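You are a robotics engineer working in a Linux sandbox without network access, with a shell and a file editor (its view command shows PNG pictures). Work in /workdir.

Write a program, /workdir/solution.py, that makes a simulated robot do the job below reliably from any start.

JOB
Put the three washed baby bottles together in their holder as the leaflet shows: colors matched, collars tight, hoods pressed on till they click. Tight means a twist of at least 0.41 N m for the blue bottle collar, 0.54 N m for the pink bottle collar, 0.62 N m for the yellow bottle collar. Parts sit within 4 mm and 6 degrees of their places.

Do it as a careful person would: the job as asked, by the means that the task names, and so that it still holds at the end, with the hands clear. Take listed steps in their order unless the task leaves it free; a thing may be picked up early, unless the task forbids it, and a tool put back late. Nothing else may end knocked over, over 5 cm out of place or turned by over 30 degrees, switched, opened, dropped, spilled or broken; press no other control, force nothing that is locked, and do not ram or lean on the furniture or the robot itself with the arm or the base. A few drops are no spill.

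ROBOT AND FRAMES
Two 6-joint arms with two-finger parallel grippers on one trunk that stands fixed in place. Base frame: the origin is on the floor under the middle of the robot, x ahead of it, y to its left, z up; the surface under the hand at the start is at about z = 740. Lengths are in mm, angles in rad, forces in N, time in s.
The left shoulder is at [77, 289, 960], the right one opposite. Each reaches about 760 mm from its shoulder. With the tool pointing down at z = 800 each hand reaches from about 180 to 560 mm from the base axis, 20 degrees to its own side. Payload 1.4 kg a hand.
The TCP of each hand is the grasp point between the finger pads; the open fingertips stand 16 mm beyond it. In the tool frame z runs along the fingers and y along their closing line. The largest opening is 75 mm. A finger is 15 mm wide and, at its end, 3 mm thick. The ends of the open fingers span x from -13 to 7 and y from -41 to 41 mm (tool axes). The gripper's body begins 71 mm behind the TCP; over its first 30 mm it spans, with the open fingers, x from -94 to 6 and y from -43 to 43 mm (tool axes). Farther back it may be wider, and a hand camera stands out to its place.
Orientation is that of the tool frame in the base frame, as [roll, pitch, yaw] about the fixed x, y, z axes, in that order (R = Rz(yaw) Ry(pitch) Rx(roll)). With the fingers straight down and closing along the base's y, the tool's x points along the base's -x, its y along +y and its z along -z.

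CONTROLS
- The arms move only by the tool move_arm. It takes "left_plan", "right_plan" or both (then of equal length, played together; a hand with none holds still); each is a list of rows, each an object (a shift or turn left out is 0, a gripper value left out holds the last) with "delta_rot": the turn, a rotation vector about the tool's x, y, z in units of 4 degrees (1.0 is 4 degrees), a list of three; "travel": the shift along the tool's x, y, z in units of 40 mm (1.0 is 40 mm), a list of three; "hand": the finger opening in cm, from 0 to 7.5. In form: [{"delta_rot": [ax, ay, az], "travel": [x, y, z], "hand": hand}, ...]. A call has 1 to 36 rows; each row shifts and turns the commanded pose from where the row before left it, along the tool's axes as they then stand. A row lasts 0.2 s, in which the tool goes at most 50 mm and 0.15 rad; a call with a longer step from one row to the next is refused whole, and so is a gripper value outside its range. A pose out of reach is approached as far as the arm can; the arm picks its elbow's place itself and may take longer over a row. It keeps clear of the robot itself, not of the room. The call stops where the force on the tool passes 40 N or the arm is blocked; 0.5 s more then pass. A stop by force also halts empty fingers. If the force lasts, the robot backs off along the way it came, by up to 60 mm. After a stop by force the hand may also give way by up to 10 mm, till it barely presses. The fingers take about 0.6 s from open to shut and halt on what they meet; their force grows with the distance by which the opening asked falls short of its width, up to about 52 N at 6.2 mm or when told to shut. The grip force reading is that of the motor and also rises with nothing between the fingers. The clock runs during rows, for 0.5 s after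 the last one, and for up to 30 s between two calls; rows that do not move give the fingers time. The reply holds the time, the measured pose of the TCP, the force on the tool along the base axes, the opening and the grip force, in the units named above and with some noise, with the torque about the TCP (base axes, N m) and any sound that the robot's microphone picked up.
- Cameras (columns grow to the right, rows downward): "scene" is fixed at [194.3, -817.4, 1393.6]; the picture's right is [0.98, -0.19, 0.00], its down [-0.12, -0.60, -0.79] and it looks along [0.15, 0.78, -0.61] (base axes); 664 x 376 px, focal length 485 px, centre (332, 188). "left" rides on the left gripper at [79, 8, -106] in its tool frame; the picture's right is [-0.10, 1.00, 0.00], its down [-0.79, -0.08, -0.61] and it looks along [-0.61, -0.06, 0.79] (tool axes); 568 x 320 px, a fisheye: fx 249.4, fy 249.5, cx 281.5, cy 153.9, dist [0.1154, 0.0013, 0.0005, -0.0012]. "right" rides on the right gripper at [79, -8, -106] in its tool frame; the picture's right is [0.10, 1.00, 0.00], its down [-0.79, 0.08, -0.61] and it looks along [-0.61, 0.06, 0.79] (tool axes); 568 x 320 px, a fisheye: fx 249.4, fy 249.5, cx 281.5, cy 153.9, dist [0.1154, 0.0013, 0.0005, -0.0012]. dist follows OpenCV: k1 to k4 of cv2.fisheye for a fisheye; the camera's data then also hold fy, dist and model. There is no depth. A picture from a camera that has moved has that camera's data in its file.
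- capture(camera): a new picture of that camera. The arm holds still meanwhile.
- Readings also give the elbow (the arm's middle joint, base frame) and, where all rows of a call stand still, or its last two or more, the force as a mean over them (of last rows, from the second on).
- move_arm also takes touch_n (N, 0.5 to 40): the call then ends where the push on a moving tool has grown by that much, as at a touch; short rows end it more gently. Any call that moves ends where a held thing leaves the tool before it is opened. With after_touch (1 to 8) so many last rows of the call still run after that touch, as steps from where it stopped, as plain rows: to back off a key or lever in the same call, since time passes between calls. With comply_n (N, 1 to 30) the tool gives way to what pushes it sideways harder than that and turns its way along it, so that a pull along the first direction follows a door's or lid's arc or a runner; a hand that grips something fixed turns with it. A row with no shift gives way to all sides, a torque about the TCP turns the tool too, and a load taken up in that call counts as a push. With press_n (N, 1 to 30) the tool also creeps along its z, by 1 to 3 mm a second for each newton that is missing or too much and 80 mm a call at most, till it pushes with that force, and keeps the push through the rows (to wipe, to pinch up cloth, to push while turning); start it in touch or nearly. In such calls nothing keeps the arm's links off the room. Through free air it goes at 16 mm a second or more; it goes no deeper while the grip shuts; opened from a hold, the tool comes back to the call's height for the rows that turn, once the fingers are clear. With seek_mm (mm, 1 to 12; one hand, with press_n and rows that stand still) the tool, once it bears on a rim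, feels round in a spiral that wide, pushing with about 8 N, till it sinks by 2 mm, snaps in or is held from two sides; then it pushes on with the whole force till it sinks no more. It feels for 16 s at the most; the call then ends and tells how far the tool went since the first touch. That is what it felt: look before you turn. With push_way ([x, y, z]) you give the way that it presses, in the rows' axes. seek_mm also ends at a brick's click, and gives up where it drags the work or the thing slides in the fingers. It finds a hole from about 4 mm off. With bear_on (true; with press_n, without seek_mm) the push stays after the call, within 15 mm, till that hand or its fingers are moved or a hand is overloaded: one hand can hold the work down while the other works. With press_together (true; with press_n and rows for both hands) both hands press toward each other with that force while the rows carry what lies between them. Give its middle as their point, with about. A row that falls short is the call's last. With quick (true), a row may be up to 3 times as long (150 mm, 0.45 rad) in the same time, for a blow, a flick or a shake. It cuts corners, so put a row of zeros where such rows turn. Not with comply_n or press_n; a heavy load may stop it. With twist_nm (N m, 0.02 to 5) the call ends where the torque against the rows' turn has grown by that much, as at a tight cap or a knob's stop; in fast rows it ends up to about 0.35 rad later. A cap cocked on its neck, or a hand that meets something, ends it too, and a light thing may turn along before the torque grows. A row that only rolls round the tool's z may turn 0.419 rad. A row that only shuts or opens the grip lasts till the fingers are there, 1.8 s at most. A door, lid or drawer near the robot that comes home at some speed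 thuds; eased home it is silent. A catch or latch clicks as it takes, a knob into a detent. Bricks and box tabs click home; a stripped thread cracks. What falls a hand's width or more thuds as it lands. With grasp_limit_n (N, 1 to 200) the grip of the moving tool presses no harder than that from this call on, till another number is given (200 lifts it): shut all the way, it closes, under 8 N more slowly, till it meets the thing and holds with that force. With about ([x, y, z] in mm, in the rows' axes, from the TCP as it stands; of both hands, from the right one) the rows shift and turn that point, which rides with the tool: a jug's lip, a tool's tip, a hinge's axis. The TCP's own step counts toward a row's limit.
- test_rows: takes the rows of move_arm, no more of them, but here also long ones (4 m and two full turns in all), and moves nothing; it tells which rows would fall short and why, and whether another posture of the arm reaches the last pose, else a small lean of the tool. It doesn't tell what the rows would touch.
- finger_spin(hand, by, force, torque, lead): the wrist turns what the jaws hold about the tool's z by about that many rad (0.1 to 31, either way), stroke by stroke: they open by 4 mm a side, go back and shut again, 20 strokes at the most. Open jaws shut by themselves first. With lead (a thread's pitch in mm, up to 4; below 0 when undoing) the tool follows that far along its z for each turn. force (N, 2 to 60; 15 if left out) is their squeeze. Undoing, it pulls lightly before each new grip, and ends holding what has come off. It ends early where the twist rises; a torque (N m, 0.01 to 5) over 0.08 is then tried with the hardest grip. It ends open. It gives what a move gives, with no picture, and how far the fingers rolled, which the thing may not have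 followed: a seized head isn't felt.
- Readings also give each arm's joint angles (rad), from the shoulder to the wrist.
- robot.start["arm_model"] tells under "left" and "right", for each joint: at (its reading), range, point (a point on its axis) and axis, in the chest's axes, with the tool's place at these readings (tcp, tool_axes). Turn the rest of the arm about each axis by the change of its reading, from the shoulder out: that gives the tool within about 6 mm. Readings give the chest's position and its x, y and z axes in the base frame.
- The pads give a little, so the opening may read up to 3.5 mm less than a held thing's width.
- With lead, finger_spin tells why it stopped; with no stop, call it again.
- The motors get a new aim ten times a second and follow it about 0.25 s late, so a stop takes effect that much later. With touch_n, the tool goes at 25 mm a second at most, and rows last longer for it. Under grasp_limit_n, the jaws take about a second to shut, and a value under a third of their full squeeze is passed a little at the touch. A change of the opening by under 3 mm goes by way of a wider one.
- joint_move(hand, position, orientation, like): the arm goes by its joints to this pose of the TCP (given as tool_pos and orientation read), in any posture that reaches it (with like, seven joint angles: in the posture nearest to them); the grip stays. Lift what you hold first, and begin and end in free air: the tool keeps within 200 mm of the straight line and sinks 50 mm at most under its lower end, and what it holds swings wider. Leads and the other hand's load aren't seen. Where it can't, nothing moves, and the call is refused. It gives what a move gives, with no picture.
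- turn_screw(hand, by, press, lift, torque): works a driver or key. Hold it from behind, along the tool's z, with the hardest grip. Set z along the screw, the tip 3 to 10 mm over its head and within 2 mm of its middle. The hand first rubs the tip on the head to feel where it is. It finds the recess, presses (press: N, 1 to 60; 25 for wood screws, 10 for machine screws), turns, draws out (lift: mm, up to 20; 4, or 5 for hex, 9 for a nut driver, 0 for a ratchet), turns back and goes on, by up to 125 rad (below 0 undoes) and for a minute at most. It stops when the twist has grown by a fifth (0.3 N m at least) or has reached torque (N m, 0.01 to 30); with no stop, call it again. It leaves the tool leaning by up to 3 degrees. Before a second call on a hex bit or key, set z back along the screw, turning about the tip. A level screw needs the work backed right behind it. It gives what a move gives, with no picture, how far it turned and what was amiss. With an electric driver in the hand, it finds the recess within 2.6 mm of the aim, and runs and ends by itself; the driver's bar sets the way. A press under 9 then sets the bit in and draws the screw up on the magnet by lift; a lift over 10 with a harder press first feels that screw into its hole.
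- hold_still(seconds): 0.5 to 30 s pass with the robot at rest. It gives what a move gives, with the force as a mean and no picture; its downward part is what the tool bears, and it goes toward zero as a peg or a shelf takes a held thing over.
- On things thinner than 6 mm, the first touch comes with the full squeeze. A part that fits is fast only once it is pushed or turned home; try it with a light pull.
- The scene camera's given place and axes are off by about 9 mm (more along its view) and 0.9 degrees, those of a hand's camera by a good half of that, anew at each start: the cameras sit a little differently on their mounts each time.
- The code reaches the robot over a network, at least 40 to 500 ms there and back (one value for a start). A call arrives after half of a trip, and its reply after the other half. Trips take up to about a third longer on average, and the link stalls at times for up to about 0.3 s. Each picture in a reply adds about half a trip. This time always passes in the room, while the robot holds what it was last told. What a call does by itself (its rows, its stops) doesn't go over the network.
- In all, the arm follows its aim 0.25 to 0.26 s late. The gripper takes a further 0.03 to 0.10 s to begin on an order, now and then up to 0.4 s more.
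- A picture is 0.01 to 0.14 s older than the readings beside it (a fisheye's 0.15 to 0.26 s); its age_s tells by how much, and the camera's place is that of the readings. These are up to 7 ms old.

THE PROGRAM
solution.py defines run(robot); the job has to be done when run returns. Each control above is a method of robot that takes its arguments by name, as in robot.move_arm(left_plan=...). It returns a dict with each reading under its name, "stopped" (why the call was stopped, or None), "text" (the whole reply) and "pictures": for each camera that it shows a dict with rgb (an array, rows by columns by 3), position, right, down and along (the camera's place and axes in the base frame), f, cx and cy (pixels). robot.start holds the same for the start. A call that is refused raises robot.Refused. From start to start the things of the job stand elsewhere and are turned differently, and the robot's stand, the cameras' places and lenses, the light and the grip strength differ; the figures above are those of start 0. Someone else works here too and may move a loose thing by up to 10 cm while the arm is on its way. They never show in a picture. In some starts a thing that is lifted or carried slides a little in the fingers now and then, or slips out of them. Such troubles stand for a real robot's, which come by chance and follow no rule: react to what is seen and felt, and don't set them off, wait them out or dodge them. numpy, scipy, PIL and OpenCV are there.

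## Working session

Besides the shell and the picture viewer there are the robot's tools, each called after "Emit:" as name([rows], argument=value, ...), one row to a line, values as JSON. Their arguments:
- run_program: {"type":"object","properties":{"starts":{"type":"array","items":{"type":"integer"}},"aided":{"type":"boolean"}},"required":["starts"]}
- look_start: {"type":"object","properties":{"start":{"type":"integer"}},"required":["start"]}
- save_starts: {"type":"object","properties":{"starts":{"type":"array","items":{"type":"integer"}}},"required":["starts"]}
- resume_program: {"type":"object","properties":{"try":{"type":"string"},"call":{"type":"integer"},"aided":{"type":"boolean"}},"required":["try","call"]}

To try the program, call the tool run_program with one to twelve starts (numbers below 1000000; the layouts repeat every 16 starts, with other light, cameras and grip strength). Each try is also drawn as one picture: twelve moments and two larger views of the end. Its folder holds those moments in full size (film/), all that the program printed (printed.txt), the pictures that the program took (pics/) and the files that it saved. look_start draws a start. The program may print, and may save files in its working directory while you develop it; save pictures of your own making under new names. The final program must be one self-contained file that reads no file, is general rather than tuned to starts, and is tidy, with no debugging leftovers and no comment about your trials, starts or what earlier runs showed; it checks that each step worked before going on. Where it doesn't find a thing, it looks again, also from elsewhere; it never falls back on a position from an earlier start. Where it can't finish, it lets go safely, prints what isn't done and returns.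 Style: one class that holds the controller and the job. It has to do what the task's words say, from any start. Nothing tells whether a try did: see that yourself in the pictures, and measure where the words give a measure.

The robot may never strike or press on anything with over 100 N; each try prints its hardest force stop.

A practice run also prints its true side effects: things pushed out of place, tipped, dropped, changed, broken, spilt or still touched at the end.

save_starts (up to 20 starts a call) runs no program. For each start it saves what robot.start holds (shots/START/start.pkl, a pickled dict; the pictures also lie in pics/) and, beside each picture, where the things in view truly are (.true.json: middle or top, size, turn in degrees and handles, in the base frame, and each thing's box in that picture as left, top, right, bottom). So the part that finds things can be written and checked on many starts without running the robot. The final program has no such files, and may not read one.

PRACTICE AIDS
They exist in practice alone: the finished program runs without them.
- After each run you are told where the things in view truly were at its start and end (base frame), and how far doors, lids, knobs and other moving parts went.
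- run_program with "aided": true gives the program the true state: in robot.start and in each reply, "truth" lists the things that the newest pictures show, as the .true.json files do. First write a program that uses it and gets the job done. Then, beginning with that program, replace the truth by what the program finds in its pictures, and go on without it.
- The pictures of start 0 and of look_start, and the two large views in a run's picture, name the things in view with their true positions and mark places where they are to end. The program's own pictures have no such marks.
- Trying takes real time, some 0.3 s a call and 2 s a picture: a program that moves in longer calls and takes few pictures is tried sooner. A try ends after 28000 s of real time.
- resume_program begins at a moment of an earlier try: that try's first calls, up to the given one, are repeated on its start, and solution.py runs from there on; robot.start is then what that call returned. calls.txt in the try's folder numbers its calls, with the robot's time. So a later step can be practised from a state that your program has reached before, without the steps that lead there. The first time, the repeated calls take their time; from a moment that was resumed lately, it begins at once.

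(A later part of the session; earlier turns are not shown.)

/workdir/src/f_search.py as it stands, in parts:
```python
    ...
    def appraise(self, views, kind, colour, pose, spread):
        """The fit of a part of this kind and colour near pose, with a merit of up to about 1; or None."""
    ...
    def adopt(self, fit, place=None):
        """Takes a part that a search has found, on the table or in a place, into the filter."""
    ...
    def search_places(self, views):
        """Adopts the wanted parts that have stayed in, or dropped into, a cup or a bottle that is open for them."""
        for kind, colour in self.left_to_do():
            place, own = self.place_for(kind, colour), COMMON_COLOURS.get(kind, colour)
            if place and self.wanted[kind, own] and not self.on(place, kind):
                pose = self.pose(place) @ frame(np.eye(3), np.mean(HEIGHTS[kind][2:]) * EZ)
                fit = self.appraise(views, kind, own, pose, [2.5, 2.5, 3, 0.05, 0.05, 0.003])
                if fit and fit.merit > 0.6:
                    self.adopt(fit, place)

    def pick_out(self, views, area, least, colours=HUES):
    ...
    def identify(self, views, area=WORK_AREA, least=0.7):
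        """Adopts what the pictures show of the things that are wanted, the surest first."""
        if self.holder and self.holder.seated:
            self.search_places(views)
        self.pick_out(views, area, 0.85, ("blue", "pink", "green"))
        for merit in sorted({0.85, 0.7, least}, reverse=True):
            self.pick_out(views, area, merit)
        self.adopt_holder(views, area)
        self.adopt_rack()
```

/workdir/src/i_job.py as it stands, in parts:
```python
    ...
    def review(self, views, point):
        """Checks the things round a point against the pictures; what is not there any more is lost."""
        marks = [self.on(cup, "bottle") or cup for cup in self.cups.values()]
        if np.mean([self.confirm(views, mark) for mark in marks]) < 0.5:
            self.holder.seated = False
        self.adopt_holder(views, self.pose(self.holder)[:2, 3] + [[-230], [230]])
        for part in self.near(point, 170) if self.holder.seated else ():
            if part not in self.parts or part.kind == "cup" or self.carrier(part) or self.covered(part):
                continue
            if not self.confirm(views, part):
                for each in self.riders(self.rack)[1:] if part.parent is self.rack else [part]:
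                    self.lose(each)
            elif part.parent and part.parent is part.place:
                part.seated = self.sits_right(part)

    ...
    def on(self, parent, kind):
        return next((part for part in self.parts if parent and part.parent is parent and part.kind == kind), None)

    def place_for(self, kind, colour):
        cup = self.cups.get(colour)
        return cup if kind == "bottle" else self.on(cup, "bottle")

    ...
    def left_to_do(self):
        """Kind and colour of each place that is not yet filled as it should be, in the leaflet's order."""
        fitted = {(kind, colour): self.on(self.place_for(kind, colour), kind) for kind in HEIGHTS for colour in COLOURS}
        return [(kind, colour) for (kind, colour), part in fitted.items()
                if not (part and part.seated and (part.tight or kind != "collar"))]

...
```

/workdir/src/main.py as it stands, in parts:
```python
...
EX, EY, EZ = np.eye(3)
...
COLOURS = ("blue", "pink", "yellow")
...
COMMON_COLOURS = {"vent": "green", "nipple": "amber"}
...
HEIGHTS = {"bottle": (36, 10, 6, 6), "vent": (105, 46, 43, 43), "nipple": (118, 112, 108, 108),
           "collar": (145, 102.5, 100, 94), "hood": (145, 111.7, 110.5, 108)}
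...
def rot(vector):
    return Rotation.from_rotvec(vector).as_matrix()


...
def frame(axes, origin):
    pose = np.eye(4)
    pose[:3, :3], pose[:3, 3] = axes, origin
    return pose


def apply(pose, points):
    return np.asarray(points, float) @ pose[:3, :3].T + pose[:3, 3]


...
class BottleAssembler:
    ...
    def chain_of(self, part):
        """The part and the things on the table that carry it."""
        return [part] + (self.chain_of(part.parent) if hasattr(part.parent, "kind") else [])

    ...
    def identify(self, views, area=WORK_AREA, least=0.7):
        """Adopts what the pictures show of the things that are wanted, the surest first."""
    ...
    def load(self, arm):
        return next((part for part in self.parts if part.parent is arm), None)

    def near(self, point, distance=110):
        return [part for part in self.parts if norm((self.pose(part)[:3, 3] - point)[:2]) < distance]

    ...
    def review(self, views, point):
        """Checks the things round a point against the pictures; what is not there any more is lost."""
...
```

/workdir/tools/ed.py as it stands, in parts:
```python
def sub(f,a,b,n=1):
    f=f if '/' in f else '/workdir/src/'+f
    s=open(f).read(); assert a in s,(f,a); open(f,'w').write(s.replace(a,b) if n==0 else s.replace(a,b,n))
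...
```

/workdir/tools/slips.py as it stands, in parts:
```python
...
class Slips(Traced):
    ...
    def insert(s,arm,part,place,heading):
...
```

```bash
cd /workdir; cat src/e_parts.py
```

```text
    # ---------------------------------------------------------------- parts

    @staticmethod
    def make_shape(kind):
        table = np.array(PROFILES[kind], float)
        corners = table[:, :2]
        sides = np.roll(corners, -1, 0) - corners
        normals = unit(sides[:, ::-1] * [1, -1])
        solid = np.zeros((480, 160), np.uint8)
        cv2.fillPoly(solid, [np.int32((corners + [0, 1]) * 64)], 1, shift=4)
        hull = np.array([(radius * np.cos(angle), radius * np.sin(angle), height)
                         for radius, height in corners for angle in np.arange(12) * np.pi / 6])
        return SimpleNamespace(
            corners=corners, sides=sides, normals=normals, lined=table[:, 2] > 0, solid=solid.astype(bool), hull=hull,
            convex=(np.roll(normals, 1, 0) * sides).sum(1) < 0, radius=corners[:, 0].max(), height=corners[:, 1].max())

    def add_part(self, kind, colour, pose, spread, parent=None):
        """A part whose pose is given in its parent's frame: another part, an arm's tool, or the table's."""
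        part = Thing(kind=kind, colour=colour, shape=self.shapes.get(kind), parent=parent, local=pose,
                     unknowns=self.add_unknowns(np.zeros(6), spread), place=None, seated=False, tried=Counter(),
                     turned=0.0, tight=False, clicked=False, slot=0.0)
        (self.parts if part.shape else self.stands).append(part)
        return part

    def locate(self, thing, view=None):
        """The pose of a part or a tool, and how its shift and turn depend on the unknowns."""
        if thing is None:
            return np.eye(4), np.zeros((6, len(self.mean)))
        if hasattr(thing, "mount"):
            return self.true_tool(view.postures[thing.name] if view else self.posture(thing))
        base, slope = self.locate(thing.parent, view)
        pose = base @ displaced(thing.local, self.mean[thing.unknowns])
        slope = carry(pose[:3, 3] - base[:3, 3]) @ slope
        slope[:, thing.unknowns] += both(base[:3, :3])
        return pose, slope

    def pose(self, thing, view=None):
        return self.locate(thing, view)[0]

    def attach(self, part, parent):
        """Lets the part ride with another parent from where it is now."""
        (pose, slope), (base, base_slope) = self.locate(part), self.locate(parent)
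        slope = both(base[:3, :3].T) @ (slope - carry(pose[:3, 3] - base[:3, 3]) @ base_slope)
        shared = slope @ self.cov
        shared[:, part.unknowns] = shared @ slope.T
        self.cov[part.unknowns], self.cov[:, part.unknowns] = shared, shared.T
        self.mean[part.unknowns] = 0
        part.parent, part.local = parent, inv(base) @ pose

    def loosen(self, part, spread):
        """Allows for a shift and turn of the part, along its parent's axes, that nothing has measured."""
        self.cov[part.unknowns, part.unknowns] += np.square(spread)

    def put(self, part, parent, pose, spread):
        """Forgets what was known of the part's pose."""
        part.parent, part.local = parent, pose
        self.forget(part.unknowns, spread)

    def local(self, part):
        return displaced(part.local, self.mean[part.unknowns])

    def pin(self, part, foot, axis, spread):
        """Learns that the part has this foot and axis in its parent's frame."""
        slope, now = np.zeros((6, len(self.mean))), self.local(part)
        slope[:, part.unknowns] = np.eye(6)
        self.learn(slope, np.r_[foot - now[:3, 3], leaning(now[:3, 2], axis)], np.diag(np.square(spread)))

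    def chain_of(self, part):
        """The part and the things on the table that carry it."""
        return [part] + (self.chain_of(part.parent) if hasattr(part.parent, "kind") else [])

    def disturb(self, part, size):
        """Allows for the part, and what carries it, having been pushed by about size."""
        for each in self.chain_of(part):
            if each.parent is None:
                self.loosen(each, size * np.array([1, 1, 0, 0, 0, 0 if each.shape else 0.008]))
            elif hasattr(each.parent, "mount"):
                self.loosen(each, size * np.array([1, 0, 1, 0, 0.02, 0]))
            elif each.kind != "cup":
                self.loosen(each, min(size, 1) * np.array([0.4, 0.4, 0.2, 0.004, 0.004, 0]))

    # ---------------------------------------------------------------- outlines

    @staticmethod
    def behind_solid(shape, eye, points):
        """Which points a round solid hides from eye, all in the solid's frame."""
        ways = unit(eye - points)
        nearest = ((EZ * shape.height / 2 - points) * ways).sum(1)
        size = np.hypot(shape.radius, shape.height / 2)
        along = np.maximum(nearest - size, 0)[:, None] + np.r_[0.7:8:0.7, 8:2 * size:2]
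        probes = points[:, None] + ways[:, None] * along[..., None]
        rows = np.clip(probes[..., 2] * 4 + 4.5, 0, 479).astype(int)
        return shape.solid[rows, np.minimum(np.hypot(probes[..., 0], probes[..., 1]) * 4 + 0.5, 159).astype(int)].any(1)

    def outline(self, shape, eye, spacing):
        """Points of the edges that a round solid shows to eye, and their directions, in its own frame."""
        (radii, heights), (outward, upward) = shape.corners.T, shape.normals.T
        distance, rise = np.hypot(eye[0], eye[1]), upward * (eye[2] - heights) - outward * radii
        counts = (2 * np.pi * radii / spacing).astype(int)
        corner = np.repeat(np.arange(len(counts)), counts)
        around = np.concatenate([(np.arange(count) + 0.5) * 2 * np.pi / max(count, 1) for count in counts])
        ahead, before = (outward[k] * distance * np.cos(around) + rise[k] > 0 for k in (corner, corner - 1))
        shown = (ahead ^ before) & shape.convex[corner] | ahead & before & shape.lined[corner]
        corner, around = corner[shown], around[shown]
        rows = [np.c_[shape.corners[corner], around, np.zeros((len(corner), 2)),
                      unit(shape.normals[corner] + shape.normals[corner - 1])]]
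        for k in np.nonzero(outward * distance > abs(rise))[0]:
            cosine = -rise[k] / (outward[k] * distance)
            count = int(norm(shape.sides[k]) / spacing * np.sqrt(1 - cosine ** 2) + 0.7)
            rows += [np.r_[shape.corners[k] + shape.sides[k] * (i + 0.5) / count, way * np.arccos(cosine),
                           unit(shape.sides[k]), shape.normals[k]][None] for i in range(count) for way in (1, -1)]
        rows = np.vstack(rows)
        around = rows[:, 2] + np.arctan2(eye[1], eye[0])
        spokes = np.c_[np.cos(around), np.sin(around), 0 * around]
        points, ways, normals = (spokes * rows[:, [k]] + EZ * rows[:, [k + 1]] for k in (0, 3, 5))
        ways += np.cross(EZ, spokes) * (norm(ways, axis=1, keepdims=True) == 0)
        seen = ~self.behind_solid(shape, eye, points + 0.35 * normals)
        return points[seen], ways[seen]

    def in_sight(self, view, camera, points, ignore=()):
        """Which points lie in the picture with no hand and no other part before them."""
        eye = camera[:3, 3]
        seen = self.inside(view, self.project(view, camera, points))
        seen &= ~(self.behind_hands(view, eye, points) | self.behind_rack(eye, points))
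        middle = points.mean(0)
        size = norm(points - middle, axis=1).max()
        for part in self.parts:
            if seen.any() and part not in ignore:
                pose = self.pose(part, view)
                centre = apply(pose, EZ * part.shape.height / 2) - eye
                nearest = np.clip(centre @ (middle - eye) / norm(middle - eye) ** 2, 0, 1) * (middle - eye)
                if norm(centre - nearest) < size + np.hypot(part.shape.radius, part.shape.height / 2):
                    to_part = inv(pose)
                    seen &= ~self.behind_solid(part.shape, apply(to_part, eye), apply(to_part, points))
        return seen

    def expected_edges(self, view, shape, pose, ignore):
        """The outline in the picture: pixels, their normals, and how they move with the part's shift and turn."""
        camera = self.camera(view)
        eye = apply(inv(pose), camera[:3, 3])
        pixel = norm(eye - EZ * shape.height / 2) / view.focal[0]
        if not self.inside(view, self.project(view, camera, apply(pose, EZ * shape.height / 2)), -shape.height / pixel):
            return None
        points, ways = self.outline(shape, eye, max(2.0, 2.5 * pixel))
        points, ways = apply(pose, points), ways @ pose[:3, :3].T
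        seen = self.in_sight(view, camera, points, ignore)
        if seen.sum() < 10:
            return None
        points, pixels = points[seen], self.project(view, camera, points[seen])
        by_shift = np.stack([self.project(view, camera, points + 0.1 * axis) - pixels for axis in np.eye(3)], -1) * 10
        normals = unit(np.einsum("nij,nj->ni", by_shift, ways[seen]))[:, ::-1] * [1, -1]
        across = np.einsum("ni,nij->nj", normals, by_shift)
        return SimpleNamespace(view=view, pixels=pixels, normals=normals, by_shift=by_shift, pixel=pixel,
                               slope=np.c_[across, np.cross(points - pose[:3, 3], across)], share=seen.mean())

    def find_edges(self, edges, reach):
        """Notes how far off, along each normal, the picture has an edge, and how clear it is."""
        steps = np.arange(-reach - 2, reach + 2.1, 0.5)
        lines = edges.pixels[:, None] + edges.normals[:, None] * steps[:, None]
        sideways = (edges.normals[:, ::-1] * [1, -1])[:, None]
        colours = sum(self.sample(edges.view.image, lines + k * sideways) for k in (-1, 0, 1)) / 3
        change = norm(gaussian_filter1d(colours, 1.2, axis=1, order=1) @ OPPONENTS, axis=2)
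        change /= np.sqrt(colours.mean((1, 2)) + 0.02)[:, None]
        peaks = np.zeros_like(change)
        peaks[:, 4:-4] = change[:, 4:-4] * (change[:, 4:-4] >= np.maximum(change[:, 3:-5], change[:, 5:-3]))
        best = np.clip((np.sqrt(peaks) * np.exp(-0.5 * (steps / reach) ** 2)).argmax(1), 1, len(steps) - 2)
        low, top, high = (change[np.arange(len(best)), best + k] for k in (-1, 0, 1))
        edges.offsets = steps[best] + 0.25 * (low - high) / np.minimum(low - 2 * top + high, -1e-6)
        edges.clarity = np.minimum(peaks[np.arange(len(best)), best] / 0.02, 1)

    def agreement(self, edges, shifts):
        """For each shift of the part, how many outline points lie on an edge of their direction."""
        x, y = edges.normals.T
        pixels = edges.pixels + (shifts @ edges.by_shift.reshape(-1, 3).T).reshape(len(shifts), -1, 2)
        return self.sample(edges.view.grain, pixels).reshape(len(shifts), -1) @ np.c_[x * x - y * y, 2 * x * y].ravel()

    def fit(self, views, shape, pose, cov, ignore=()):
        """The shift and turn, likely under cov, that lays a part's outline on the pictures' edges."""
        def expect(twist):
            found = (self.expected_edges(view, shape, displaced(pose, twist), ignore) for view in views)
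            return [edges for edges in found if edges]

        outlines = expect(np.zeros(6))
        if not outlines:
            return None
        variances, axes = np.linalg.eigh(cov[:3, :3])
        step = max(1.3 * np.median([edges.pixel for edges in outlines]), np.prod(np.sqrt(variances)) ** (1 / 3) / 3)
        counts = np.minimum(2.5 * np.sqrt(variances) // step, 12)
        grid = np.array(list(product(*(np.arange(-count, count + 1) for count in counts)))) * step
        score = sum(self.agreement(edges, grid @ axes.T) for edges in outlines)
        score = score / sum(len(edges.pixels) for edges in outlines) - 0.008 * (grid ** 2 / variances).sum(1)
        twist = cov[:, :3] @ inv(cov[:3, :3]) @ axes @ grid[score.argmax()]
        for reach in (4, 3, 2):
            outlines = expect(twist)
            if not outlines:
                return None
            for edges in outlines:
                self.find_edges(edges, reach)
                edges.offsets += edges.slope @ twist
            for _ in range(5):
                for edges in outlines:
                    edges.miss = edges.offsets - edges.slope @ twist
                    edges.trust = edges.clarity / (1 + (edges.miss * 4 / reach) ** 2) / (0.6 + len(edges.miss) / 100)
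                twist = np.linalg.solve(inv(cov) + sum(e.slope.T * e.trust @ e.slope for e in outlines),
                                        sum(e.slope.T @ (e.trust * e.offsets) for e in outlines))
        for edges in outlines:
            edges.match = self.agreement(edges, np.zeros((1, 3)))[0] / len(edges.pixels)
        match = np.average([edges.match for edges in outlines], weights=[len(edges.pixels) for edges in outlines])
        return SimpleNamespace(twist=twist, pose=displaced(pose, twist), outlines=outlines, match=match)

    def relative(self, view, part):
        """The part's pose, and how it depends on the unknowns as seen from the view's camera."""
        (pose, slope), (camera, camera_slope) = self.locate(part, view), self.true_camera(view.posture)
        return pose, slope - carry(pose[:3, 3] - camera[:3, 3]) @ camera_slope, pose[:3, 3] - camera[:3, 3]

    def sight(self, view, part):
        """Looks for the part near its expected place and learns from it.

        Gives how well its outline matched, 1 being usual, or None if it is out of sight."""
        pose, slope, ray = self.relative(view, part)
        cov, usual = slope @ self.cov @ slope.T, USUAL_MATCH[part.kind]
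        found = self.fit([view], part.shape, pose, cov + np.diag(np.square([1, 1, 1, 0.006, 0.006, 0.006])), [part])
        if not found or len(found.outlines[0].pixels) < 25 or found.outlines[0].share < 0.15:
            return None
        if found.match < 0.7 * usual:
            slack = [5, 5, 5, 0.08, 0.08, 0.08] if self.carrier(part) else [5, 5, 1.5, 0.01, 0.01, 0.01]
            other = self.fit([view], part.shape, pose, cov + np.diag(np.square(slack)), [part])
            if other and other.match > max(0.75 * usual, found.match + 0.25 * usual):
                found = other
        if found.match > 0.55 * usual:
            edges = found.outlines[0]
            root = np.linalg.cholesky(edges.slope.T * edges.trust @ edges.slope + 1e-6 * np.eye(6)).T
            blur = np.diag(np.square([0.1 + 0.15 * edges.pixel] * 3 + [0.01] * 3))
            blur[:3, :3] += np.outer(ray, ray) * (0.005 + 0.2 * edges.pixel / part.shape.radius) ** 2
            centred = root @ carry(-pose[:3, 2] * part.shape.height / 2)
            surprise = np.linalg.solve(root.T, edges.slope.T @ (edges.trust * edges.offsets))
            noise = np.eye(6) + centred @ blur @ centred.T
            if surprise @ inv(root @ cov @ root.T + noise) @ surprise > 20:
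                size, jitter = max(1, norm(found.twist[:3])), view.posture.jitter
                self.disturb(part, size)
                self.cov[jitter, jitter] += np.square(min(size, 3) / 600 * np.array([1, 1, 1, 2, 2, 0]))
            self.learn(root @ slope, surprise, noise)
        return found.match / usual

    def carrier(self, part):
        """The arm that carries the part, or None."""
        return self.chain_of(part)[-1].parent
```

```bash
cd /workdir; cat src/h_handle.py; cat /tmp/chk.py; ls /tmp/ev | head -120 | tr '\n' ' '
```

```text
    # ---------------------------------------------------------------- handling

    def travel(self, arm, goal, opening=None):
        """Moves the hand over everything to goal."""
        if arm.calls > 12:
            self.start_afresh(arm)
        arm.parked, arm.opening = False, opening or arm.opening
        width = max(opening or 0, self.read(arm, "gripper_width"))
        self.move(arm, *self.way_over(arm, goal, width), opening=opening)

    def park(self, arm):
        if not arm.parked:
            self.travel(arm, hand_pose(np.array(PARKING) * [1, arm.side, 1], 0.3 * arm.side, 0.3))
            arm.parked = True

    def load(self, arm):
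        return next((part for part in self.parts if part.parent is arm), None)

    def near(self, point, distance=110):
        return [part for part in self.parts if norm((self.pose(part)[:3, 3] - point)[:2]) < distance]

    def inspect(self, arm, needed, others=(), unsteady=2):
        """Takes a picture and learns from the parts in it; those needed must be where they are expected."""
        if arm.gripped and not self.holds(arm):
            raise Mishap(f"the {arm.gripped.kind} slipped from the fingers")
        view = self.look(arm, unsteady)
        for part in dict.fromkeys(each for each in others if each not in needed):
            self.sight(view, part)
        for part in needed:
            match = self.sight(view, part)
            if match is not None and match < 0.55:
                self.doubt = part
                raise Mishap(f"the {part.colour} {part.kind} is not where it was")

    def holds(self, arm):
        return self.read(arm, "gripper_width") > GRASPS[arm.way.grasp][3] - 4

    def close_on(self, arm, part):
        """Shuts the fingers on a part; if they catch its brim, once more a little higher."""
        width, usual = self.grip(arm, 0), GRASPS[arm.way.grasp][3]
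        if width > usual + 3.5:
            self.move(arm, raised(self.tool(arm), 3.5), step=6, opening=arm.opening)
            self.disturb(part, 1)
            width = self.grip(arm, 0)
        if abs(width - usual) > 3.5:
            self.disturb(part, 3)
            self.doubt = part
            raise Mishap(f"the fingers closed to {width:.0f} mm on the {part.kind}")
        arm.gripped = part

    def take_over(self, arm, part):
        """Notes that the hand carries the part, centred between its fingers."""
        self.disturb(part, 0.7)
        self.attach(part, arm)
        part.seated = False
        self.loosen(part, [1.2, 2, 1.2, 0.02, 0.02, 0.02])
        self.pin(part, part.local[:3, 3] * [1, 0, 1], unit(part.local[:3, 2] * [1, 0, 1]),
                 [99, 0.4, 99, 0.004, 9, 0.004])

    def reach_for(self, part, way, heading, deeper=0.0):
        """Brings the open fingers round a standing part; gives the arm."""
        def goal(rise=0.0):
            return raised(self.grasp_pose(way.grasp, self.pose(part)[:3, 3], heading, way.tilt), rise - deeper)

        arm = self.arms[way.hand]
        self.park(self.arms[OTHER[arm.name]])
        part.tried[way] += 1
        rise, arm.way = self.rise_over(part) + deeper, way
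        self.travel(arm, goal(rise), GRASPS[way.grasp][2])
        self.inspect(arm, [part], self.near(self.pose(part)[:3, 3]))
        self.move(arm, goal(rise - 10), goal(), step=12)
        self.inspect(arm, [part])
        self.settle(arm, goal())
        return arm

    def fetch(self, part, place, route):
        """Picks up a part that is meant for place."""
        if route.ease < OUT_OF_REACH:
            raise Unfinished(f"no hand can bring the {part.colour} {part.kind} to its place")
        self.pick_up(self.reach_for(self.handle_of(part), route.way, route.take), part, place)

    def pick_up(self, arm, part, place):
        rise = 20 + (0 if part.parent is None else 50 if part.kind == "vent" else 25)
        self.close_on(arm, self.handle_of(part))
        self.take_over(arm, part)
        part.place = place
        self.inspect(arm, [part], unsteady=4)
        self.move(arm, self.within_reach(arm, raised(self.tool(arm), rise)), step=12)

    def holding_at(self, arm, target, heading):
        """The hand's pose at which the part that it carries has the target's foot and axis."""
        held, pose = inv(self.tool(arm)) @ self.pose(self.load(arm)), hand_pose(0, heading, arm.way.tilt)
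        axes = rot(leaning(pose[:3, :3] @ held[:3, 2], target[:3, 2])) @ pose[:3, :3]
        return frame(axes, target[:3, 3] - axes @ held[:3, 3])

    def height_in(self, part, place):
        return apply(inv(self.pose(place)), self.pose(part)[:3, 3])[2]

    def insert(self, arm, part, place, heading):
        """Lowers a carried part into or onto its place until it rests there; the hand keeps hold of it."""
        def goal(ahead, height, tilt, aside=(0, 0)):
            pose, axes = self.pose(place), rot(heading * EZ)
            foot = apply(pose, height * EZ) + axes @ [ahead + aside[0], aside[1], 0]
            return self.holding_at(arm, frame(rot(-tilt * axes[:, 1]) @ pose[:3, :3], foot), heading)

        def check(*needed, unsteady=2):
            self.inspect(arm, needed, self.near(self.pose(place)[:3, 3]) + self.riders(part), unsteady)

        (clear, most, _, _), (hover, *way_in) = HEIGHTS[part.kind], WAYS_IN[part.kind]
        self.travel(arm, goal(0, clear + 16, 0))
        check(part, place)
        descent = [goal(-1, height, 0) for height in (clear + 6, hover[1] + 6) if hover[1] < clear]
        for aside in ((0, 0), (0, 0), (-1.5, 0), (0, 1.5), (0, -1.5), (1.5, 0)):
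            self.move(arm, *descent, goal(*hover, aside), step=10, turn=0.08)
            check(part)
            self.move(arm, goal(*hover, aside), *(goal(*step, aside) for step in way_in), 3, 0, step=5, turn=0.08)
            self.disturb(place, 0.4)
            self.disturb(part, 0.3)
            if self.height_in(part, place) < most + 1:
                check(part, unsteady=4)
                if self.height_in(part, place) < most:
                    return
            self.disturb(place, 1)
            self.disturb(part, 1.2)
            descent = [goal(0, hover[1], 0)]
        raise Mishap(f"the {part.colour} {part.kind} does not go in")

    def press_home(self, arm, hood):
        clicks = self.clicks
        for force in (20, 30):
            self.move(arm, force, 0)
            hood.clicked = self.clicks > clicks
            if hood.clicked:
                return

    def withdraw(self, arm, part):
        """Lifts the open hand off a stack and looks at the part that it has left there."""
        top = max(self.pose(each)[2, 3] + each.shape.height for each in self.stack_of(part))
        self.move(arm, self.within_reach(arm, raised(self.tool(arm), top + 25 - self.tool(arm)[2, 3])), step=15)
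        self.inspect(arm, [part], self.stack_of(part))

    def is_in(self, part):
        """Whether a part has gone into or onto its place; vent and nipple have play until the collar is on."""
        local, play = self.local(part), 5.5 if part.kind in ("vent", "nipple") else 3.5
        return norm(local[:2, 3]) < play and local[2, 3] < HEIGHTS[part.kind][1] and norm(local[:2, 2]) < 0.09

    def sits_right(self, part):
        return self.is_in(part) and (part.kind != "hood" or part.clicked or self.local(part)[2, 3] < 108.6)

    def leave_in(self, arm, part, place):
        """Lets go of a part that rests in its place, a hood after pressing it home."""
        clicks = self.clicks
        if part.kind == "hood":
            self.press_home(arm, part)
        self.let_go(arm)
        height = HEIGHTS[part.kind][3 if part.clicked else 2]
        self.attach(part, place)
        self.loosen(part, [0.7, 0.7, 1.5, 0.02, 0.02, 0])
        self.disturb(place, 1.5 if part.kind == "hood" else 0.4)
        self.pin(part, height * EZ, EZ, [0.5 if part.kind == "bottle" else 1.5] * 2 + [1.5, 0.02, 0.02, 9])
        self.withdraw(arm, part)
        part.clicked = part.kind == "hood" and (part.clicked or self.clicks > clicks)
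        part.seated = self.sits_right(part)
        if not part.seated:
            self.doubt = part
            raise Mishap(f"the {part.colour} {part.kind} does not sit right")
        part.tried.clear()
        if part.kind != "collar":
            self.pin(part, HEIGHTS[part.kind][3] * EZ, EZ, [99, 99, 0.3, 0.008, 0.008, 9])

    def press_again(self, hood, route):
        arm = self.reach_for(hood, route.way, route.take)
        self.close_on(arm, hood)
        self.leave_in(arm, hood, hood.parent)

    def free_spot(self, part, sources, targets):
        """The route to a free place among the parts from which the part is easily taken on to targets."""
        grid, obstacles = self.floor_grid(WORK_AREA, 15.0).reshape(-1, 3), self.obstacles_to_come(self.riders(part))
        grid = grid[[cv2.pointPolygonTest(self.ground, tuple(point[:2]), False) > 0 for point in grid]]
        room = self.gaps(np.eye(4), np.c_[grid, 0 * grid[:, 0]], obstacles)[0].min(1)
        handle, routes = self.handle_of(part), []
        while room.max() > part.shape.radius + 15 and len(routes) < 8:
            spot = grid[(np.minimum(room, 70) - 0.02 * norm(grid - TWIST_PLACE, axis=1)).argmax()]
            ways = self.ways_at(handle.kind, spot + self.handle_height(part) * EZ, 45, obstacles)
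            route, onward = self.route(sources, ways), self.route(ways, targets)
            route.spot, route.merit, route.ease = spot, min(route.merit, onward.merit), min(route.ease, onward.ease)
            routes.append(route)
            room = np.where(norm(grid - spot, axis=1) < 60, 0, room)
        if not routes:
            raise Unfinished(f"there is no free place for the {part.colour} {part.kind}")
        return max(routes, key=lambda route: route.merit)

    def set_down(self, arm, part, targets):
        """Stands a carried part on the table."""
        route = self.free_spot(part, {arm.way: (1, None)}, targets)
        spot = route.spot
        self.travel(arm, self.holding_at(arm, frame(np.eye(3), spot + 25 * EZ), route.give))
        self.inspect(arm, [part], self.near(spot, 160))
        self.move(arm, self.holding_at(arm, frame(np.eye(3), spot), route.give), 3, 0, step=6)
        self.let_go(arm)
        part.tried.clear()
        self.put(part, None, frame(np.eye(3), [*self.pose(part)[:2, 3], TABLE]), [2, 2, 0.3, 0.002, 0.002, 0.002])
        self.withdraw(arm, part)

    def deliver(self, arm):
        """Takes the carried part to its place, or to the table if its turn has not come or this hand cannot."""
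        part = self.load(arm)
        targets = self.ways_to(part, part.place)
        ease, heading = targets.get(arm.way, (OUT_OF_REACH, None))
        if part.kind == "vent" or ease > 0 and (part.kind == "bottle") == (part.place.kind == "cup"):
            self.insert(arm, part, part.place, heading)
            self.leave_in(arm, part, part.place)
        else:
            self.set_down(arm, part, targets)

    # ---------------------------------------------------------------- collars

    def stroke_plan(self, collar):
        """The way and the falling run of headings for the longest stroke round a collar on its bottle."""
        options = []
        for way, (headings, ease) in self.approaches(
                "collar", self.pose(collar)[:3, 3] - 4 * EZ, 55, self.obstacles(self.stack_of(collar))).items():
            for first, last in combinations(range(len(headings)), 2):
                span, least = headings[last] - headings[first], ease[first:last + 1].min()
                if least > 0 and span < 1.7:
                    awkward = 0.5 * abs(way.tilt - 0.5) + 0.1 * abs(SWINGS[[first, last]].sum())
                    options.append((span * min(1, least / 0.6) - awkward, way, headings[first:last + 1][::-1]))
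        if not options:
            raise Unfinished(f"no hand can turn the {collar.colour} collar")
        return max(options, key=lambda option: option[0])[1:]

    def run_down(self, collar):
        """Screws a collar down in the holder, stroke by stroke, pushing so that the bottle stays.

        Gives the arm, whose open fingers are still round the collar."""
        way, headings = self.stroke_plan(collar)
        span, tilt = headings[0] - headings[-1], way.tilt
        arm = self.reach_for(collar, way, headings[0], deeper=2)
        for _ in range(int(22 / span)):
            if collar.turned > 8 and self.local(collar)[2, 3] < HEIGHTS["collar"][3] + 0.8:
                return arm
            self.close_on(arm, collar)
            start, foot = self.tool(arm), self.pose(collar)[:3, 3]
            self.move(arm, 12, *[turned(start, (heading - headings[0]) * EZ, foot) for heading in headings[1:]], 0,
                      step=20, turn=0.2)
            arm.gripped, collar.turned = None, collar.turned + span
            self.disturb(collar, 0.8)
            self.loosen(collar, [0, 0, 0.6, 0, 0, 0])
            self.move(arm, *[self.grasp_pose("collar", foot - 2 * EZ, heading, tilt) for heading in headings[-2::-1]],
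                      step=20, turn=0.2, opening=arm.opening)
            self.inspect(arm, [collar], self.stack_of(collar))
            self.settle(arm, self.grasp_pose("collar", self.pose(collar)[:3, 3] - 2 * EZ, headings[0], tilt))
        if self.local(collar)[2, 3] > HEIGHTS["collar"][2] - 1.5:
            collar.seated, collar.turned = False, 0.0
        raise Mishap(f"the {collar.colour} collar does not run down its thread")

    def twist(self, bottle, upper, lower, angle):
        """Turns the collar's hand and the bottle's hand against each other; gives the twist between them."""
        aims = {}
        for arm, way in ((upper, -1), (lower, 1)):
            axis = arm.aim @ inv(self.tool(arm)) @ self.pose(bottle)
            aims[arm.name] = [turned(arm.aim, way * angle * share * axis[:3, 2], axis[:3, 3])
                              for share in (0.35, 0.7, 1, 1, 1)]
        self.send(aims)
        return (self.read(upper, "moment") - self.read(lower, "moment"))[2] / 2

    def twist_tight(self, collar, upper, lower, heading):
        """Grips the body of the bottle that the upper hand holds by its collar, and twists as far as the arms go."""
        def grasp(back=0):
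            return hand_pose(apply(self.pose(bottle), 40 * EZ), heading, lower.way.tilt) @ frame(np.eye(3), -back * EZ)

        bottle, twists, needed = collar.parent, [], TIGHT[collar.colour]
        lower.way = Way(lower.name, 1.35, "bottle")
        self.travel(lower, grasp(110), 75)
        try:
            for back in (45, 0):
                self.inspect(lower, [bottle])
                self.move(lower, grasp(back), step=15)
            self.inspect(lower, [bottle])
            self.settle(lower, grasp())
            self.close_on(lower, bottle)
            while not collar.tight and len(twists) < 16:
                twists.append(self.twist(bottle, upper, lower, 0.04))
                collar.tight = twists[-1] > 2 * needed or sum(each > needed + 0.25 for each in twists) > 5
            while twists and self.twist(bottle, upper, lower, -0.04) > 0.25:
                twists.pop()
        finally:
            lower.gripped = None
            self.send({upper.name: [self.slack(upper)] * 3, lower.name: [self.slack(lower)] * 3 + [75]})
            self.move(lower, self.tool(lower) @ frame(np.eye(3), -110 * EZ), step=25)
            self.disturb(bottle, 1)

    def tighten(self, collar):
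        """The bottle turns in its cup, so it is lifted out and the collar is twisted tight against the other hand."""
        upper, bottle = self.run_down(collar), collar.parent
        lower, across = self.arms[OTHER[upper.name]], (1.6 if upper.name == "right" else -1.1)
        ahead = min(self.pose(cup)[0, 3] - 70 for cup in self.cups.values())
        place = frame(np.eye(3), [np.clip(ahead, 310, TWIST_PLACE[0]), *TWIST_PLACE[1:]])
        self.pick_up(upper, bottle, bottle.parent)
        for _ in range(8):
            self.travel(upper, self.holding_at(upper, place, across))
            self.inspect(upper, [bottle], self.riders(bottle))
            self.twist_tight(collar, upper, lower, -across)
            if collar.tight:
                return self.park(lower)
        raise Mishap(f"the {collar.colour} collar does not get tight")

import sys; sys.path.insert(0,'/workdir/tools')
from slips import *
# states of a traced run with parts in their places: lose them and look again in the recorded final views
d='runs/031_start47'; st=sorted(int(f.split('state')[-1][:-4]) for f in glob.glob(d+'/state*.pkl')); print(st[-3:])
a=upgrade(pickle.load(open(d+'/state%d.pkl'%st[-1],'rb'))); R=Replay(d,st[-1]); a.robot=R; a.quiet=True
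for m in a.arms.values(): m.way=None
V=a.look_around(a.pose(a.holder)[:3,3]+110*EZ); print(len(V)); a.robot=None; a.__dict__.pop('last',None); blob=pickle.dumps((a,V))
for kind in('hood','bottle'):
  for c in COLOURS:
    a,V=pickle.loads(blob); a.__class__=BottleAssembler; ap=a.appraise
    def appraise(*x):
        f=ap(*x); print('  ',x[1],x[2],f and '%.2f %.2f %.2f'%(f.match,f.votes,f.merit)); return f
    a.appraise=appraise
    a.lose(a.on(a.place_for(kind,c),kind)); a.search_places(V); print(kind,c,dict(a.wanted),a.left_to_do())
12_123.pkl 12_144.pkl 12_198.pkl 12_223.pkl 12_278.pkl 12_304.pkl 12_310.pkl 12_374.pkl 12_396.pkl 12_43.pkl 12_474.pkl 12_493.pkl 12_517.pkl 12_524.pkl 12_530.pkl 12_66.pkl 1_119.pkl 1_140.pkl 1_198.pkl 1_223.pkl 1_279.pkl 1_304.pkl 1_310.pkl 1_349.pkl 1_367.pkl 1_43.pkl 1_441.pkl 1_563.pkl 1_573.pkl 1_596.pkl 1_602.pkl 1_608.pkl 1_65.pkl 20006_114.pkl 20006_173.pkl 20006_194.pkl 20006_250.pkl 20006_293.pkl 20006_303.pkl 20006_367.pkl 20006_389.pkl 20006_447.pkl 20006_453.pkl 20006_474.pkl 20006_553.pkl 20006_89.pkl 3_120.pkl 3_141.pkl 3_193.pkl 3_215.pkl 3_271.pkl 3_294.pkl 3_333.pkl 3_353.pkl 3_429.pkl 3_43.pkl 3_448.pkl 3_459.pkl 3_482.pkl 3_490.pkl 3_67.pkl 4_116.pkl 4_144.pkl 4_214.pkl 4_238.pkl 4_289.pkl 4_310.pkl 4_371.pkl 4_389.pkl 4_431.pkl 4_44.pkl 4_466.pkl 4_491.pkl 4_497.pkl 4_503.pkl 4_533.pkl 4_548.pkl 4_565.pkl 4_582.pkl 4_598.pkl 4_615.pkl 4_65.pkl 4_659.pkl 4_673.pkl 4_686.pkl 4_700.pkl 9_117.pkl 9_138.pkl 9_194.pkl 9_215.pkl 9_270.pkl 9_291.pkl 9_350.pkl 9_368.pkl 9_389.pkl 9_43.pkl 9_478.pkl 9_503.pkl 9_509.pkl 9_515.pkl 9_64.pkl 
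```

```bash
cd /workdir; export PYTHONWARNINGS=ignore; cat > /tmp/e1.py <<'EOF'
import sys; sys.path.insert(0,'/workdir/tools')
from ed import sub
sub('src/f_search.py','''        for kind, colour in self.left_to_do():
            place, own = self.place_for(kind, colour), COMMON_COLOURS.get(kind, colour)
            if place and self.wanted[kind, own] and not self.on(place, kind):
                pose = self.pose(place) @ frame(np.eye(3), np.mean(HEIGHTS[kind][2:]) * EZ)
                fit = self.appraise(views, kind, own, pose, [2.5, 2.5, 3, 0.05, 0.05, 0.003])
                if fit and fit.merit > 0.6:
                    self.adopt(fit, place)
''','''        for kind, colour in self.left_to_do() if self.holder and self.holder.seated else ():
            place, own = self.place_for(kind, colour), COMMON_COLOURS.get(kind, colour)
            if place and self.wanted[kind, own] and not self.on(place, kind):
                poses = [frame(np.eye(3), np.mean(HEIGHTS[kind][2:]) * EZ)]
                if kind in ("collar", "hood"):
                    poses += [frame(rot(0.27 * rot(angle * EZ) @ EX), (HEIGHTS[kind][2] + 5) * EZ)
                              for angle in np.arange(6) * np.pi / 3]
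                fits = [self.appraise(views, kind, own, self.pose(place) @ pose, [2.5, 2.5, 3, 0.06, 0.06, 0.003])
                        for pose in poses]
                fit = max(filter(None, fits), key=lambda fit: fit.merit, default=None)
                if fit and fit.merit > 0.6:
                    self.adopt(fit, place)
''')
sub('src/f_search.py','''        if self.holder and self.holder.seated:
            self.search_places(views)
        self.pick_out''','''        self.search_places(views)
        self.pick_out''')
sub('src/i_job.py','''[[-230], [230]])
        for part in self.near(point, 170)''','''[[-230], [230]])
        self.search_places(views)
        for part in self.near(point, 170)''')
EOF
python /tmp/e1.py; python tools/build.py; cat tools/slips.py | head -80; python - <<'EOF'
import sys; sys.path.insert(0,'/workdir/tools')
from slips import *
x=pickle.load(open('/tmp/ev/4_533.pkl','rb'))
print(x[2],x[3]); print(x[4][:3])
EOF
```

```text
1852 lines
"""dev only: makes parts leave the fingers at the lift and just over their places"""
from traced import *
class Slips(Traced):
    def slip(s,arm,what):
        main.print('SLIP '+what); w=float(s.read(arm,'gripper_width'))
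        s.send({arm.name:[s.slack(arm),min(75,w+14)]}); s.send({arm.name:[s.slack(arm)]*3})
        real=s.holds; s.lose(s.load(arm)); s.start_afresh(arm); raise Mishap('the held thing left the tool')
    def pick_up(s,arm,part,place):
        key=('lift',part.kind,s.handle_of(part) is not part)
        if s.todo[key] and s.cleared:
            s.todo[key]-=1; s.close_on(arm,s.handle_of(part)); s.take_over(arm,part); part.place=place; s.inspect(arm,[part],unsteady=4)
            h=s.rng.uniform(8,20) if part.parent is None and not key[2] and part.kind!='vent' else 0
            h=s.rng.uniform(10,45) if key[2] or part.kind=='vent' else s.rng.uniform(8,25)
            s.move(arm,s.within_reach(arm,raised(s.tool(arm),h)),step=12); s.slip(arm,'%s %s lift %.0f'%(part.colour,part.kind,h))
        super().pick_up(arm,part,place)
    def insert(s,arm,part,place,heading):
        key=('hover',part.kind,s.handle_of(part) is not part); s.colour=(place if place.kind=='cup' else place).colour
        if s.todo[key]:
            s.todo[key]-=1; clear=HEIGHTS[part.kind][0]
            g=lambda h:s.holding_at(arm,s.pose(place)@frame(np.eye(3),h*EZ),heading)
            s.travel(arm,g(clear+16)); s.inspect(arm,[part,place],s.near(s.pose(place)[:3,3]))
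            h=s.rng.uniform(WAYS_IN[part.kind][0][1],clear+10 if clear>WAYS_IN[part.kind][0][1] else clear+16)
            s.move(arm,g(h),step=10); s.slip(arm,'%s %s hover %.0f'%(part.colour,part.kind,h))
        super().insert(arm,part,place,heading)
    def appraise(s,views,kind,colour,pose,spread):
        f=super().appraise(views,kind,colour,pose,spread)
        if sys._getframe(1).f_code.co_name=='search_places':
            main.print('  place %s %s: %s'%(kind,pose[:3,3].round(),f and 'match %.2f votes %.2f merit %.2f shift %s'%(f.match,f.votes,f.merit,f.twist[:3].round(1))))
        return f
    def search_places(s,views):
        r,e,l=s.robot,s.events,s.__dict__.pop('last',None); n=s.n(); s.robot=s.events=None
        try: pickle.dump((s,views,r.truth),open(f'places{n}.pkl','wb')) if len(views)<5 else None
        finally: s.robot,s.events=r,e
        super().search_places(views)
    def left_to_do(s):
        live=[c for c in s.order if c not in s.dead]
        return [(k,c) for k,c in super().left_to_do() if c in (live if k in('bottle','vent','nipple') else live[:1])]
    def look_everywhere(s):
        return [] if s.ground is not None else super().look_everywhere()
    def slip_test(s):
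        k=int(os.getcwd().split('start')[-1]); s.rng=np.random.default_rng(k); s.dead=set(); s.order=list(np.roll(COLOURS,k%3)); s.colour=None
        s.todo=Counter([(w,kind,False) for w in('lift','hover') for kind in HEIGHTS]+[('lift','bottle',True)]*2+[('hover','bottle',True)])
        s.find_parts()
        for _ in range(120):
            try: s.next_step()
            except Mishap as m:
                s.shaken=True
                if 'held thing left the tool'!=str(m): main.print('Trying again: %s'%m)
            except Exception as u:
                if not s.wanted and not isinstance(u,Unfinished): raise
                main.print('GIVEN UP %r'%u)
                for st in s.lost: s.dead.add(st[0].place.colour if st[0].place else s.colour)
                if not s.lost: s.dead.add(s.colour)
                s.wanted.clear(); s.lost.clear(); s.doubt=None; s.holder.seated=True
                if len(s.dead)>2: break
            if s.checked: break
        s.stand_down(); main.print('left %s dead %s todo %s'%(s.left_to_do(),s.dead,+s.todo))
def probe(robot):
    import traced; traced.Traced,old=Slips,traced.Traced
    try: go(robot,entry='slip_test')
    finally: traced.Traced=old
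[455.78 225.41 820.  ] Trying again: the pink collar is not where it was
[{'name': 'bottle holder', 'centre': [461.0, 227.0, 758.0], 'size': [256.0, 80.0, 36.0], 'yaw': -93.0, 'tilt': 0, 'foot_top_z': [740.0, 776.0]}, {'name': 'blue baby bottle', 'centre': [465.0, 315.0, 798.0], 'size': [52.0, 52.0, 105.0], 'yaw': 107.0, 'tilt': 0, 'foot_top_z': [746.0, 851.0]}, {'name': 'bottle vent', 'centre': [464.0, 314.0, 826.0], 'size': [34.0, 34.0, 75.0], 'yaw': -118.0, 'tilt': 0, 'foot_top_z': [789.0, 864.0]}]
```

```bash
cd /workdir; export PYTHONWARNINGS=ignore; cat > /tmp/ev2.py <<'EOF'
import sys; sys.path.insert(0,'/workdir/tools')
from slips import *
import time
def nm(p): return '%s %s'%(p.colour,p.kind)
def tr(T,p):
    key={'bottle':'baby bottle','collar':'collar','hood':'hood','vent':'vent','nipple':'nipple'}[p.kind]
    c=[t for t in T if key in t['name'] and (p.kind in('vent','nipple') or p.colour in t['name'])]
    return c
for n in sys.argv[1:]:
    a,V,point,why,T=pickle.load(open('/tmp/ev/%s.pkl'%n,'rb')); a.__class__=BottleAssembler; a.quiet=True
    before={p:(p.parent,p.seated) for p in a.parts}; w0=dict(a.wanted); t0=time.time()
    log=[]; ap=a.appraise
    def appraise(*x):
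        f=ap(*x)
        if sys._getframe(2).f_code.co_name=='search_places' or sys._getframe(1).f_code.co_name=='search_places': log.append((x[1],x[2],f.merit if f else 0))
        return f
    a.appraise=appraise
    a.review(V,point); w1=dict(a.wanted); a.identify(V,point[:2]+[[-230],[230]])
    best={}
    for k,c,m in log: best[k,c]=max(best.get((k,c),0),round(m,2))
    print(n,why[:50],'| wanted',list(w0),'->',list(w1),'->',list(a.wanted),'| merits',best,'%.0fs'%(time.time()-t0))
    for p in a.parts:
        if p.kind!='cup' and (p not in before or before[p]!=(p.parent,p.seated)):
            P=a.pose(p); mid=apply(P,EZ*p.shape.height/2); c=tr(T,p)
            t=min(c,key=lambda t:norm(np.array(t['centre'])-mid)) if c else None
            print('     ',nm(p),'on',p.parent and nm(p.parent),'seated',p.seated,mid.round(),'tilt %.0f'%np.degrees(np.arccos(P[2,2])),'true',t and (t['centre'],t['tilt']))
EOF
(python /tmp/ev2.py 20006_389 1_304 3_294 20006_453 > /tmp/o1.txt 2>&1 &  python /tmp/ev2.py 4_310 9_291 12_304 4_533 > /tmp/o2.txt 2>&1; wait); cat /tmp/o1.txt /tmp/o2.txt
```

```text
20006_389 SLIP pink collar hover 124 | wanted [('collar', 'pink')] -> [] -> [] | merits {('collar', 'pink'): np.float64(0.73)} 4s
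      pink collar on pink bottle seated False [612.  48. 860.] tilt 17 true ([615.0, 45.0, 861.0], 17)
1_304 SLIP yellow collar hover 132 | wanted [('collar', 'yellow')] -> [] -> [] | merits {('collar', 'yellow'): np.float64(0.88)} 3s
      yellow collar on yellow bottle seated True [510. -38. 855.] tilt 0 true ([512.0, -40.0, 856.0], 0)
3_294 SLIP blue collar hover 122 | wanted [('collar', 'blue')] -> [] -> [] | merits {('collar', 'blue'): np.float64(0.86)} 2s
      blue collar on blue bottle seated True [468.  -3. 855.] tilt 1 true ([470.0, -5.0, 856.0], 0)
20006_453 SLIP yellow bottle lift 37 | wanted [('vent', 'green')] -> [('vent', 'green')] -> [('vent', 'green')] | merits {('vent', 'green'): 0} 2s
4_310 SLIP yellow collar hover 123 | wanted [('collar', 'yellow')] -> [('collar', 'yellow'), ('nipple', 'amber')] -> [('collar', 'yellow'), ('nipple', 'amber')] | merits {('collar', 'yellow'): np.float64(0.57), ('nipple', 'amber'): np.float64(0.14)} 7s
9_291 SLIP blue collar hover 152 | wanted [('collar', 'blue')] -> [] -> [] | merits {('collar', 'blue'): np.float64(0.67)} 2s
      blue collar on blue bottle seated False [509. 162. 861.] tilt 22 true ([512.0, 157.0, 861.0], 22)
12_304 SLIP blue collar hover 120 | wanted [('collar', 'blue')] -> [] -> [] | merits {('collar', 'blue'): np.float64(0.82)} 2s
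      blue collar on blue bottle seated False [526.  20. 862.] tilt 10 true ([528.0, 16.0, 863.0], 11)
4_533 Trying again: the pink collar is not where it was | wanted [] -> [] -> [] | merits {} 1s
      blue hood on blue bottle seated True [461. 315. 879.] tilt 0 true ([465.0, 315.0, 879.0], 0)
```

```bash
cd /workdir; export PYTHONWARNINGS=ignore; cat > /tmp/ev3.py <<'EOF'
import sys; sys.path.insert(0,'/workdir/tools')
from slips import *
# merits of parts that are truly absent from the next open place
for f in sorted(glob.glob('/tmp/ev/*.pkl'))[int(sys.argv[1])::2]:
    a,V,point,why,T=pickle.load(open(f,'rb')); a.__class__=BottleAssembler; a.quiet=True
    if a.holder not in a.chain_of(a.cups['pink']) or norm((a.pose(a.holder)[:3,3]-point)[:2])>170: continue
    out=[]
    for c in COLOURS:
        b=a.on(a.cups[c],'bottle')
        if not b: continue
        kind='collar' if a.on(b,'nipple') and not a.on(b,'collar') else 'hood' if a.on(b,'collar') and not a.on(b,'hood') else None
        if not kind: continue
        P=a.pose(b); present=any(kind in t['name'] and norm(np.array(t['centre'][:2])-P[:2,3])<25 and t['centre'][2]>830 for t in T)
        poses=[frame(np.eye(3), np.mean(HEIGHTS[kind][2:]) * EZ)]+[frame(rot(0.27 * rot(angle * EZ) @ EX), (HEIGHTS[kind][2] + 5) * EZ) for angle in np.arange(6) * np.pi / 3]
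        fits=[a.appraise(V,kind,c,P@p,[2.5,2.5,3,0.06,0.06,0.003]) for p in poses]
        m=[f_.merit if f_ else 0 for f_ in fits]
        print(os.path.basename(f),c,kind,'PRESENT' if present else 'absent','%.2f %.2f'%(m[0],max(m)),flush=True)
EOF
(python /tmp/ev3.py 0 > /tmp/o1.txt 2>&1 &  python /tmp/ev3.py 1 > /tmp/o2.txt 2>&1; wait); cat /tmp/o1.txt /tmp/o2.txt | sort -k3,4 -k6,6n | awk '{print}' | tail -120
```

```text
4_310.pkl yellow collar PRESENT 0.39 0.49
9_291.pkl blue collar PRESENT 0.48 0.67
20006_389.pkl pink collar PRESENT 0.36 0.72
12_304.pkl blue collar PRESENT 0.71 0.82
3_294.pkl blue collar PRESENT 0.86 0.86
1_304.pkl yellow collar PRESENT 0.88 0.88
3_490.pkl blue collar PRESENT 0.93 0.93
12_278.pkl blue collar absent 0.00 0.00
12_278.pkl pink collar absent 0.00 0.00
12_304.pkl pink collar absent 0.00 0.00
12_310.pkl pink collar absent 0.00 0.00
1_304.pkl blue collar absent 0.00 0.00
1_304.pkl pink collar absent 0.00 0.00
1_310.pkl blue collar absent 0.00 0.00
1_310.pkl pink collar absent 0.00 0.00
1_349.pkl blue collar absent 0.00 0.00
1_349.pkl pink collar absent -0.00 0.00
1_367.pkl blue collar absent 0.00 0.00
1_367.pkl pink collar absent 0.00 0.00
1_441.pkl blue collar absent 0.00 0.00
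1_441.pkl pink collar absent 0.00 0.00
1_563.pkl pink collar absent 0.00 0.00
1_573.pkl pink collar absent 0.00 0.00
1_596.pkl pink collar absent -0.00 0.00
1_602.pkl pink collar absent 0.00 0.00
1_608.pkl pink collar absent 0.00 0.00
3_271.pkl blue collar absent 0.00 0.00
3_271.pkl pink collar absent 0.00 0.00
3_294.pkl pink collar absent 0.00 0.00
3_333.pkl pink collar absent 0.00 0.00
3_353.pkl pink collar absent 0.00 0.00
3_429.pkl pink collar absent 0.00 0.00
3_482.pkl pink collar absent 0.00 0.00
3_490.pkl pink collar absent 0.00 0.00
4_310.pkl blue collar absent 0.00 0.00
4_310.pkl pink collar absent 0.00 0.00
4_371.pkl pink collar absent 0.00 0.00
4_389.pkl pink collar absent 0.00 0.00
4_431.pkl pink collar absent 0.00 0.00
4_491.pkl pink collar absent 0.00 0.00
4_497.pkl pink collar absent 0.00 0.00
4_503.pkl pink collar absent 0.00 0.00
9_291.pkl pink collar absent 0.00 0.00
9_503.pkl yellow collar absent 0.06 0.09
9_350.pkl yellow collar absent 0.06 0.10
12_530.pkl yellow collar absent 0.02 0.12
9_291.pkl yellow collar absent 0.03 0.12
9_389.pkl yellow collar absent 0.09 0.12
9_509.pkl yellow collar absent 0.09 0.12
12_304.pkl yellow collar absent 0.06 0.13
3_294.pkl yellow collar absent 0.12 0.13
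3_490.pkl yellow collar absent 0.13 0.13
9_515.pkl yellow collar absent 0.08 0.13
20006_389.pkl yellow collar absent 0.06 0.14
3_353.pkl yellow collar absent 0.14 0.14
3_429.pkl yellow collar absent 0.14 0.14
12_310.pkl yellow collar absent 0.06 0.15
12_396.pkl yellow collar absent 0.15 0.15
12_493.pkl yellow collar absent 0.14 0.15
12_278.pkl yellow collar absent 0.14 0.16
12_374.pkl yellow collar absent 0.16 0.16
12_517.pkl yellow collar absent 0.16 0.16
3_333.pkl yellow collar absent 0.15 0.16
3_482.pkl yellow collar absent 0.16 0.16
12_524.pkl yellow collar absent 0.17 0.17
9_368.pkl yellow collar absent 0.14 0.18
12_474.pkl yellow collar absent 0.21 0.21
3_271.pkl yellow collar absent 0.09 0.22
9_503.pkl pink hood PRESENT 0.78 0.78
12_517.pkl pink hood PRESENT 0.80 0.80
3_482.pkl blue hood PRESENT 0.88 0.88
1_596.pkl blue hood PRESENT 0.94 0.94
4_491.pkl blue hood PRESENT 0.96 0.96
12_493.pkl pink hood absent 0.00 0.01
12_517.pkl blue hood absent 0.05 0.05
12_530.pkl blue hood absent 0.09 0.09
12_524.pkl blue hood absent 0.11 0.11
20006_453.pkl yellow hood absent 0.06 0.11
1_563.pkl blue hood absent 0.15 0.23
1_573.pkl blue hood absent 0.11 0.24
4_700.pkl pink hood absent 0.11 0.25
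4_659.pkl pink hood absent 0.23 0.26
4_686.pkl pink hood absent 0.13 0.26
4_533.pkl pink hood absent 0.23 0.27
4_598.pkl pink hood absent 0.20 0.27
4_673.pkl pink hood absent 0.13 0.27
12_396.pkl blue hood absent 0.17 0.28
4_565.pkl pink hood absent 0.19 0.28
12_474.pkl blue hood absent 0.18 0.31
4_582.pkl pink hood absent 0.20 0.31
4_615.pkl pink hood absent 0.21 0.31
4_548.pkl pink hood absent 0.32 0.32
12_374.pkl blue hood absent 0.12 0.33
1_310.pkl yellow hood absent 0.35 0.35
12_310.pkl blue hood absent 0.33 0.37
12_493.pkl blue hood absent 0.55 0.55
```

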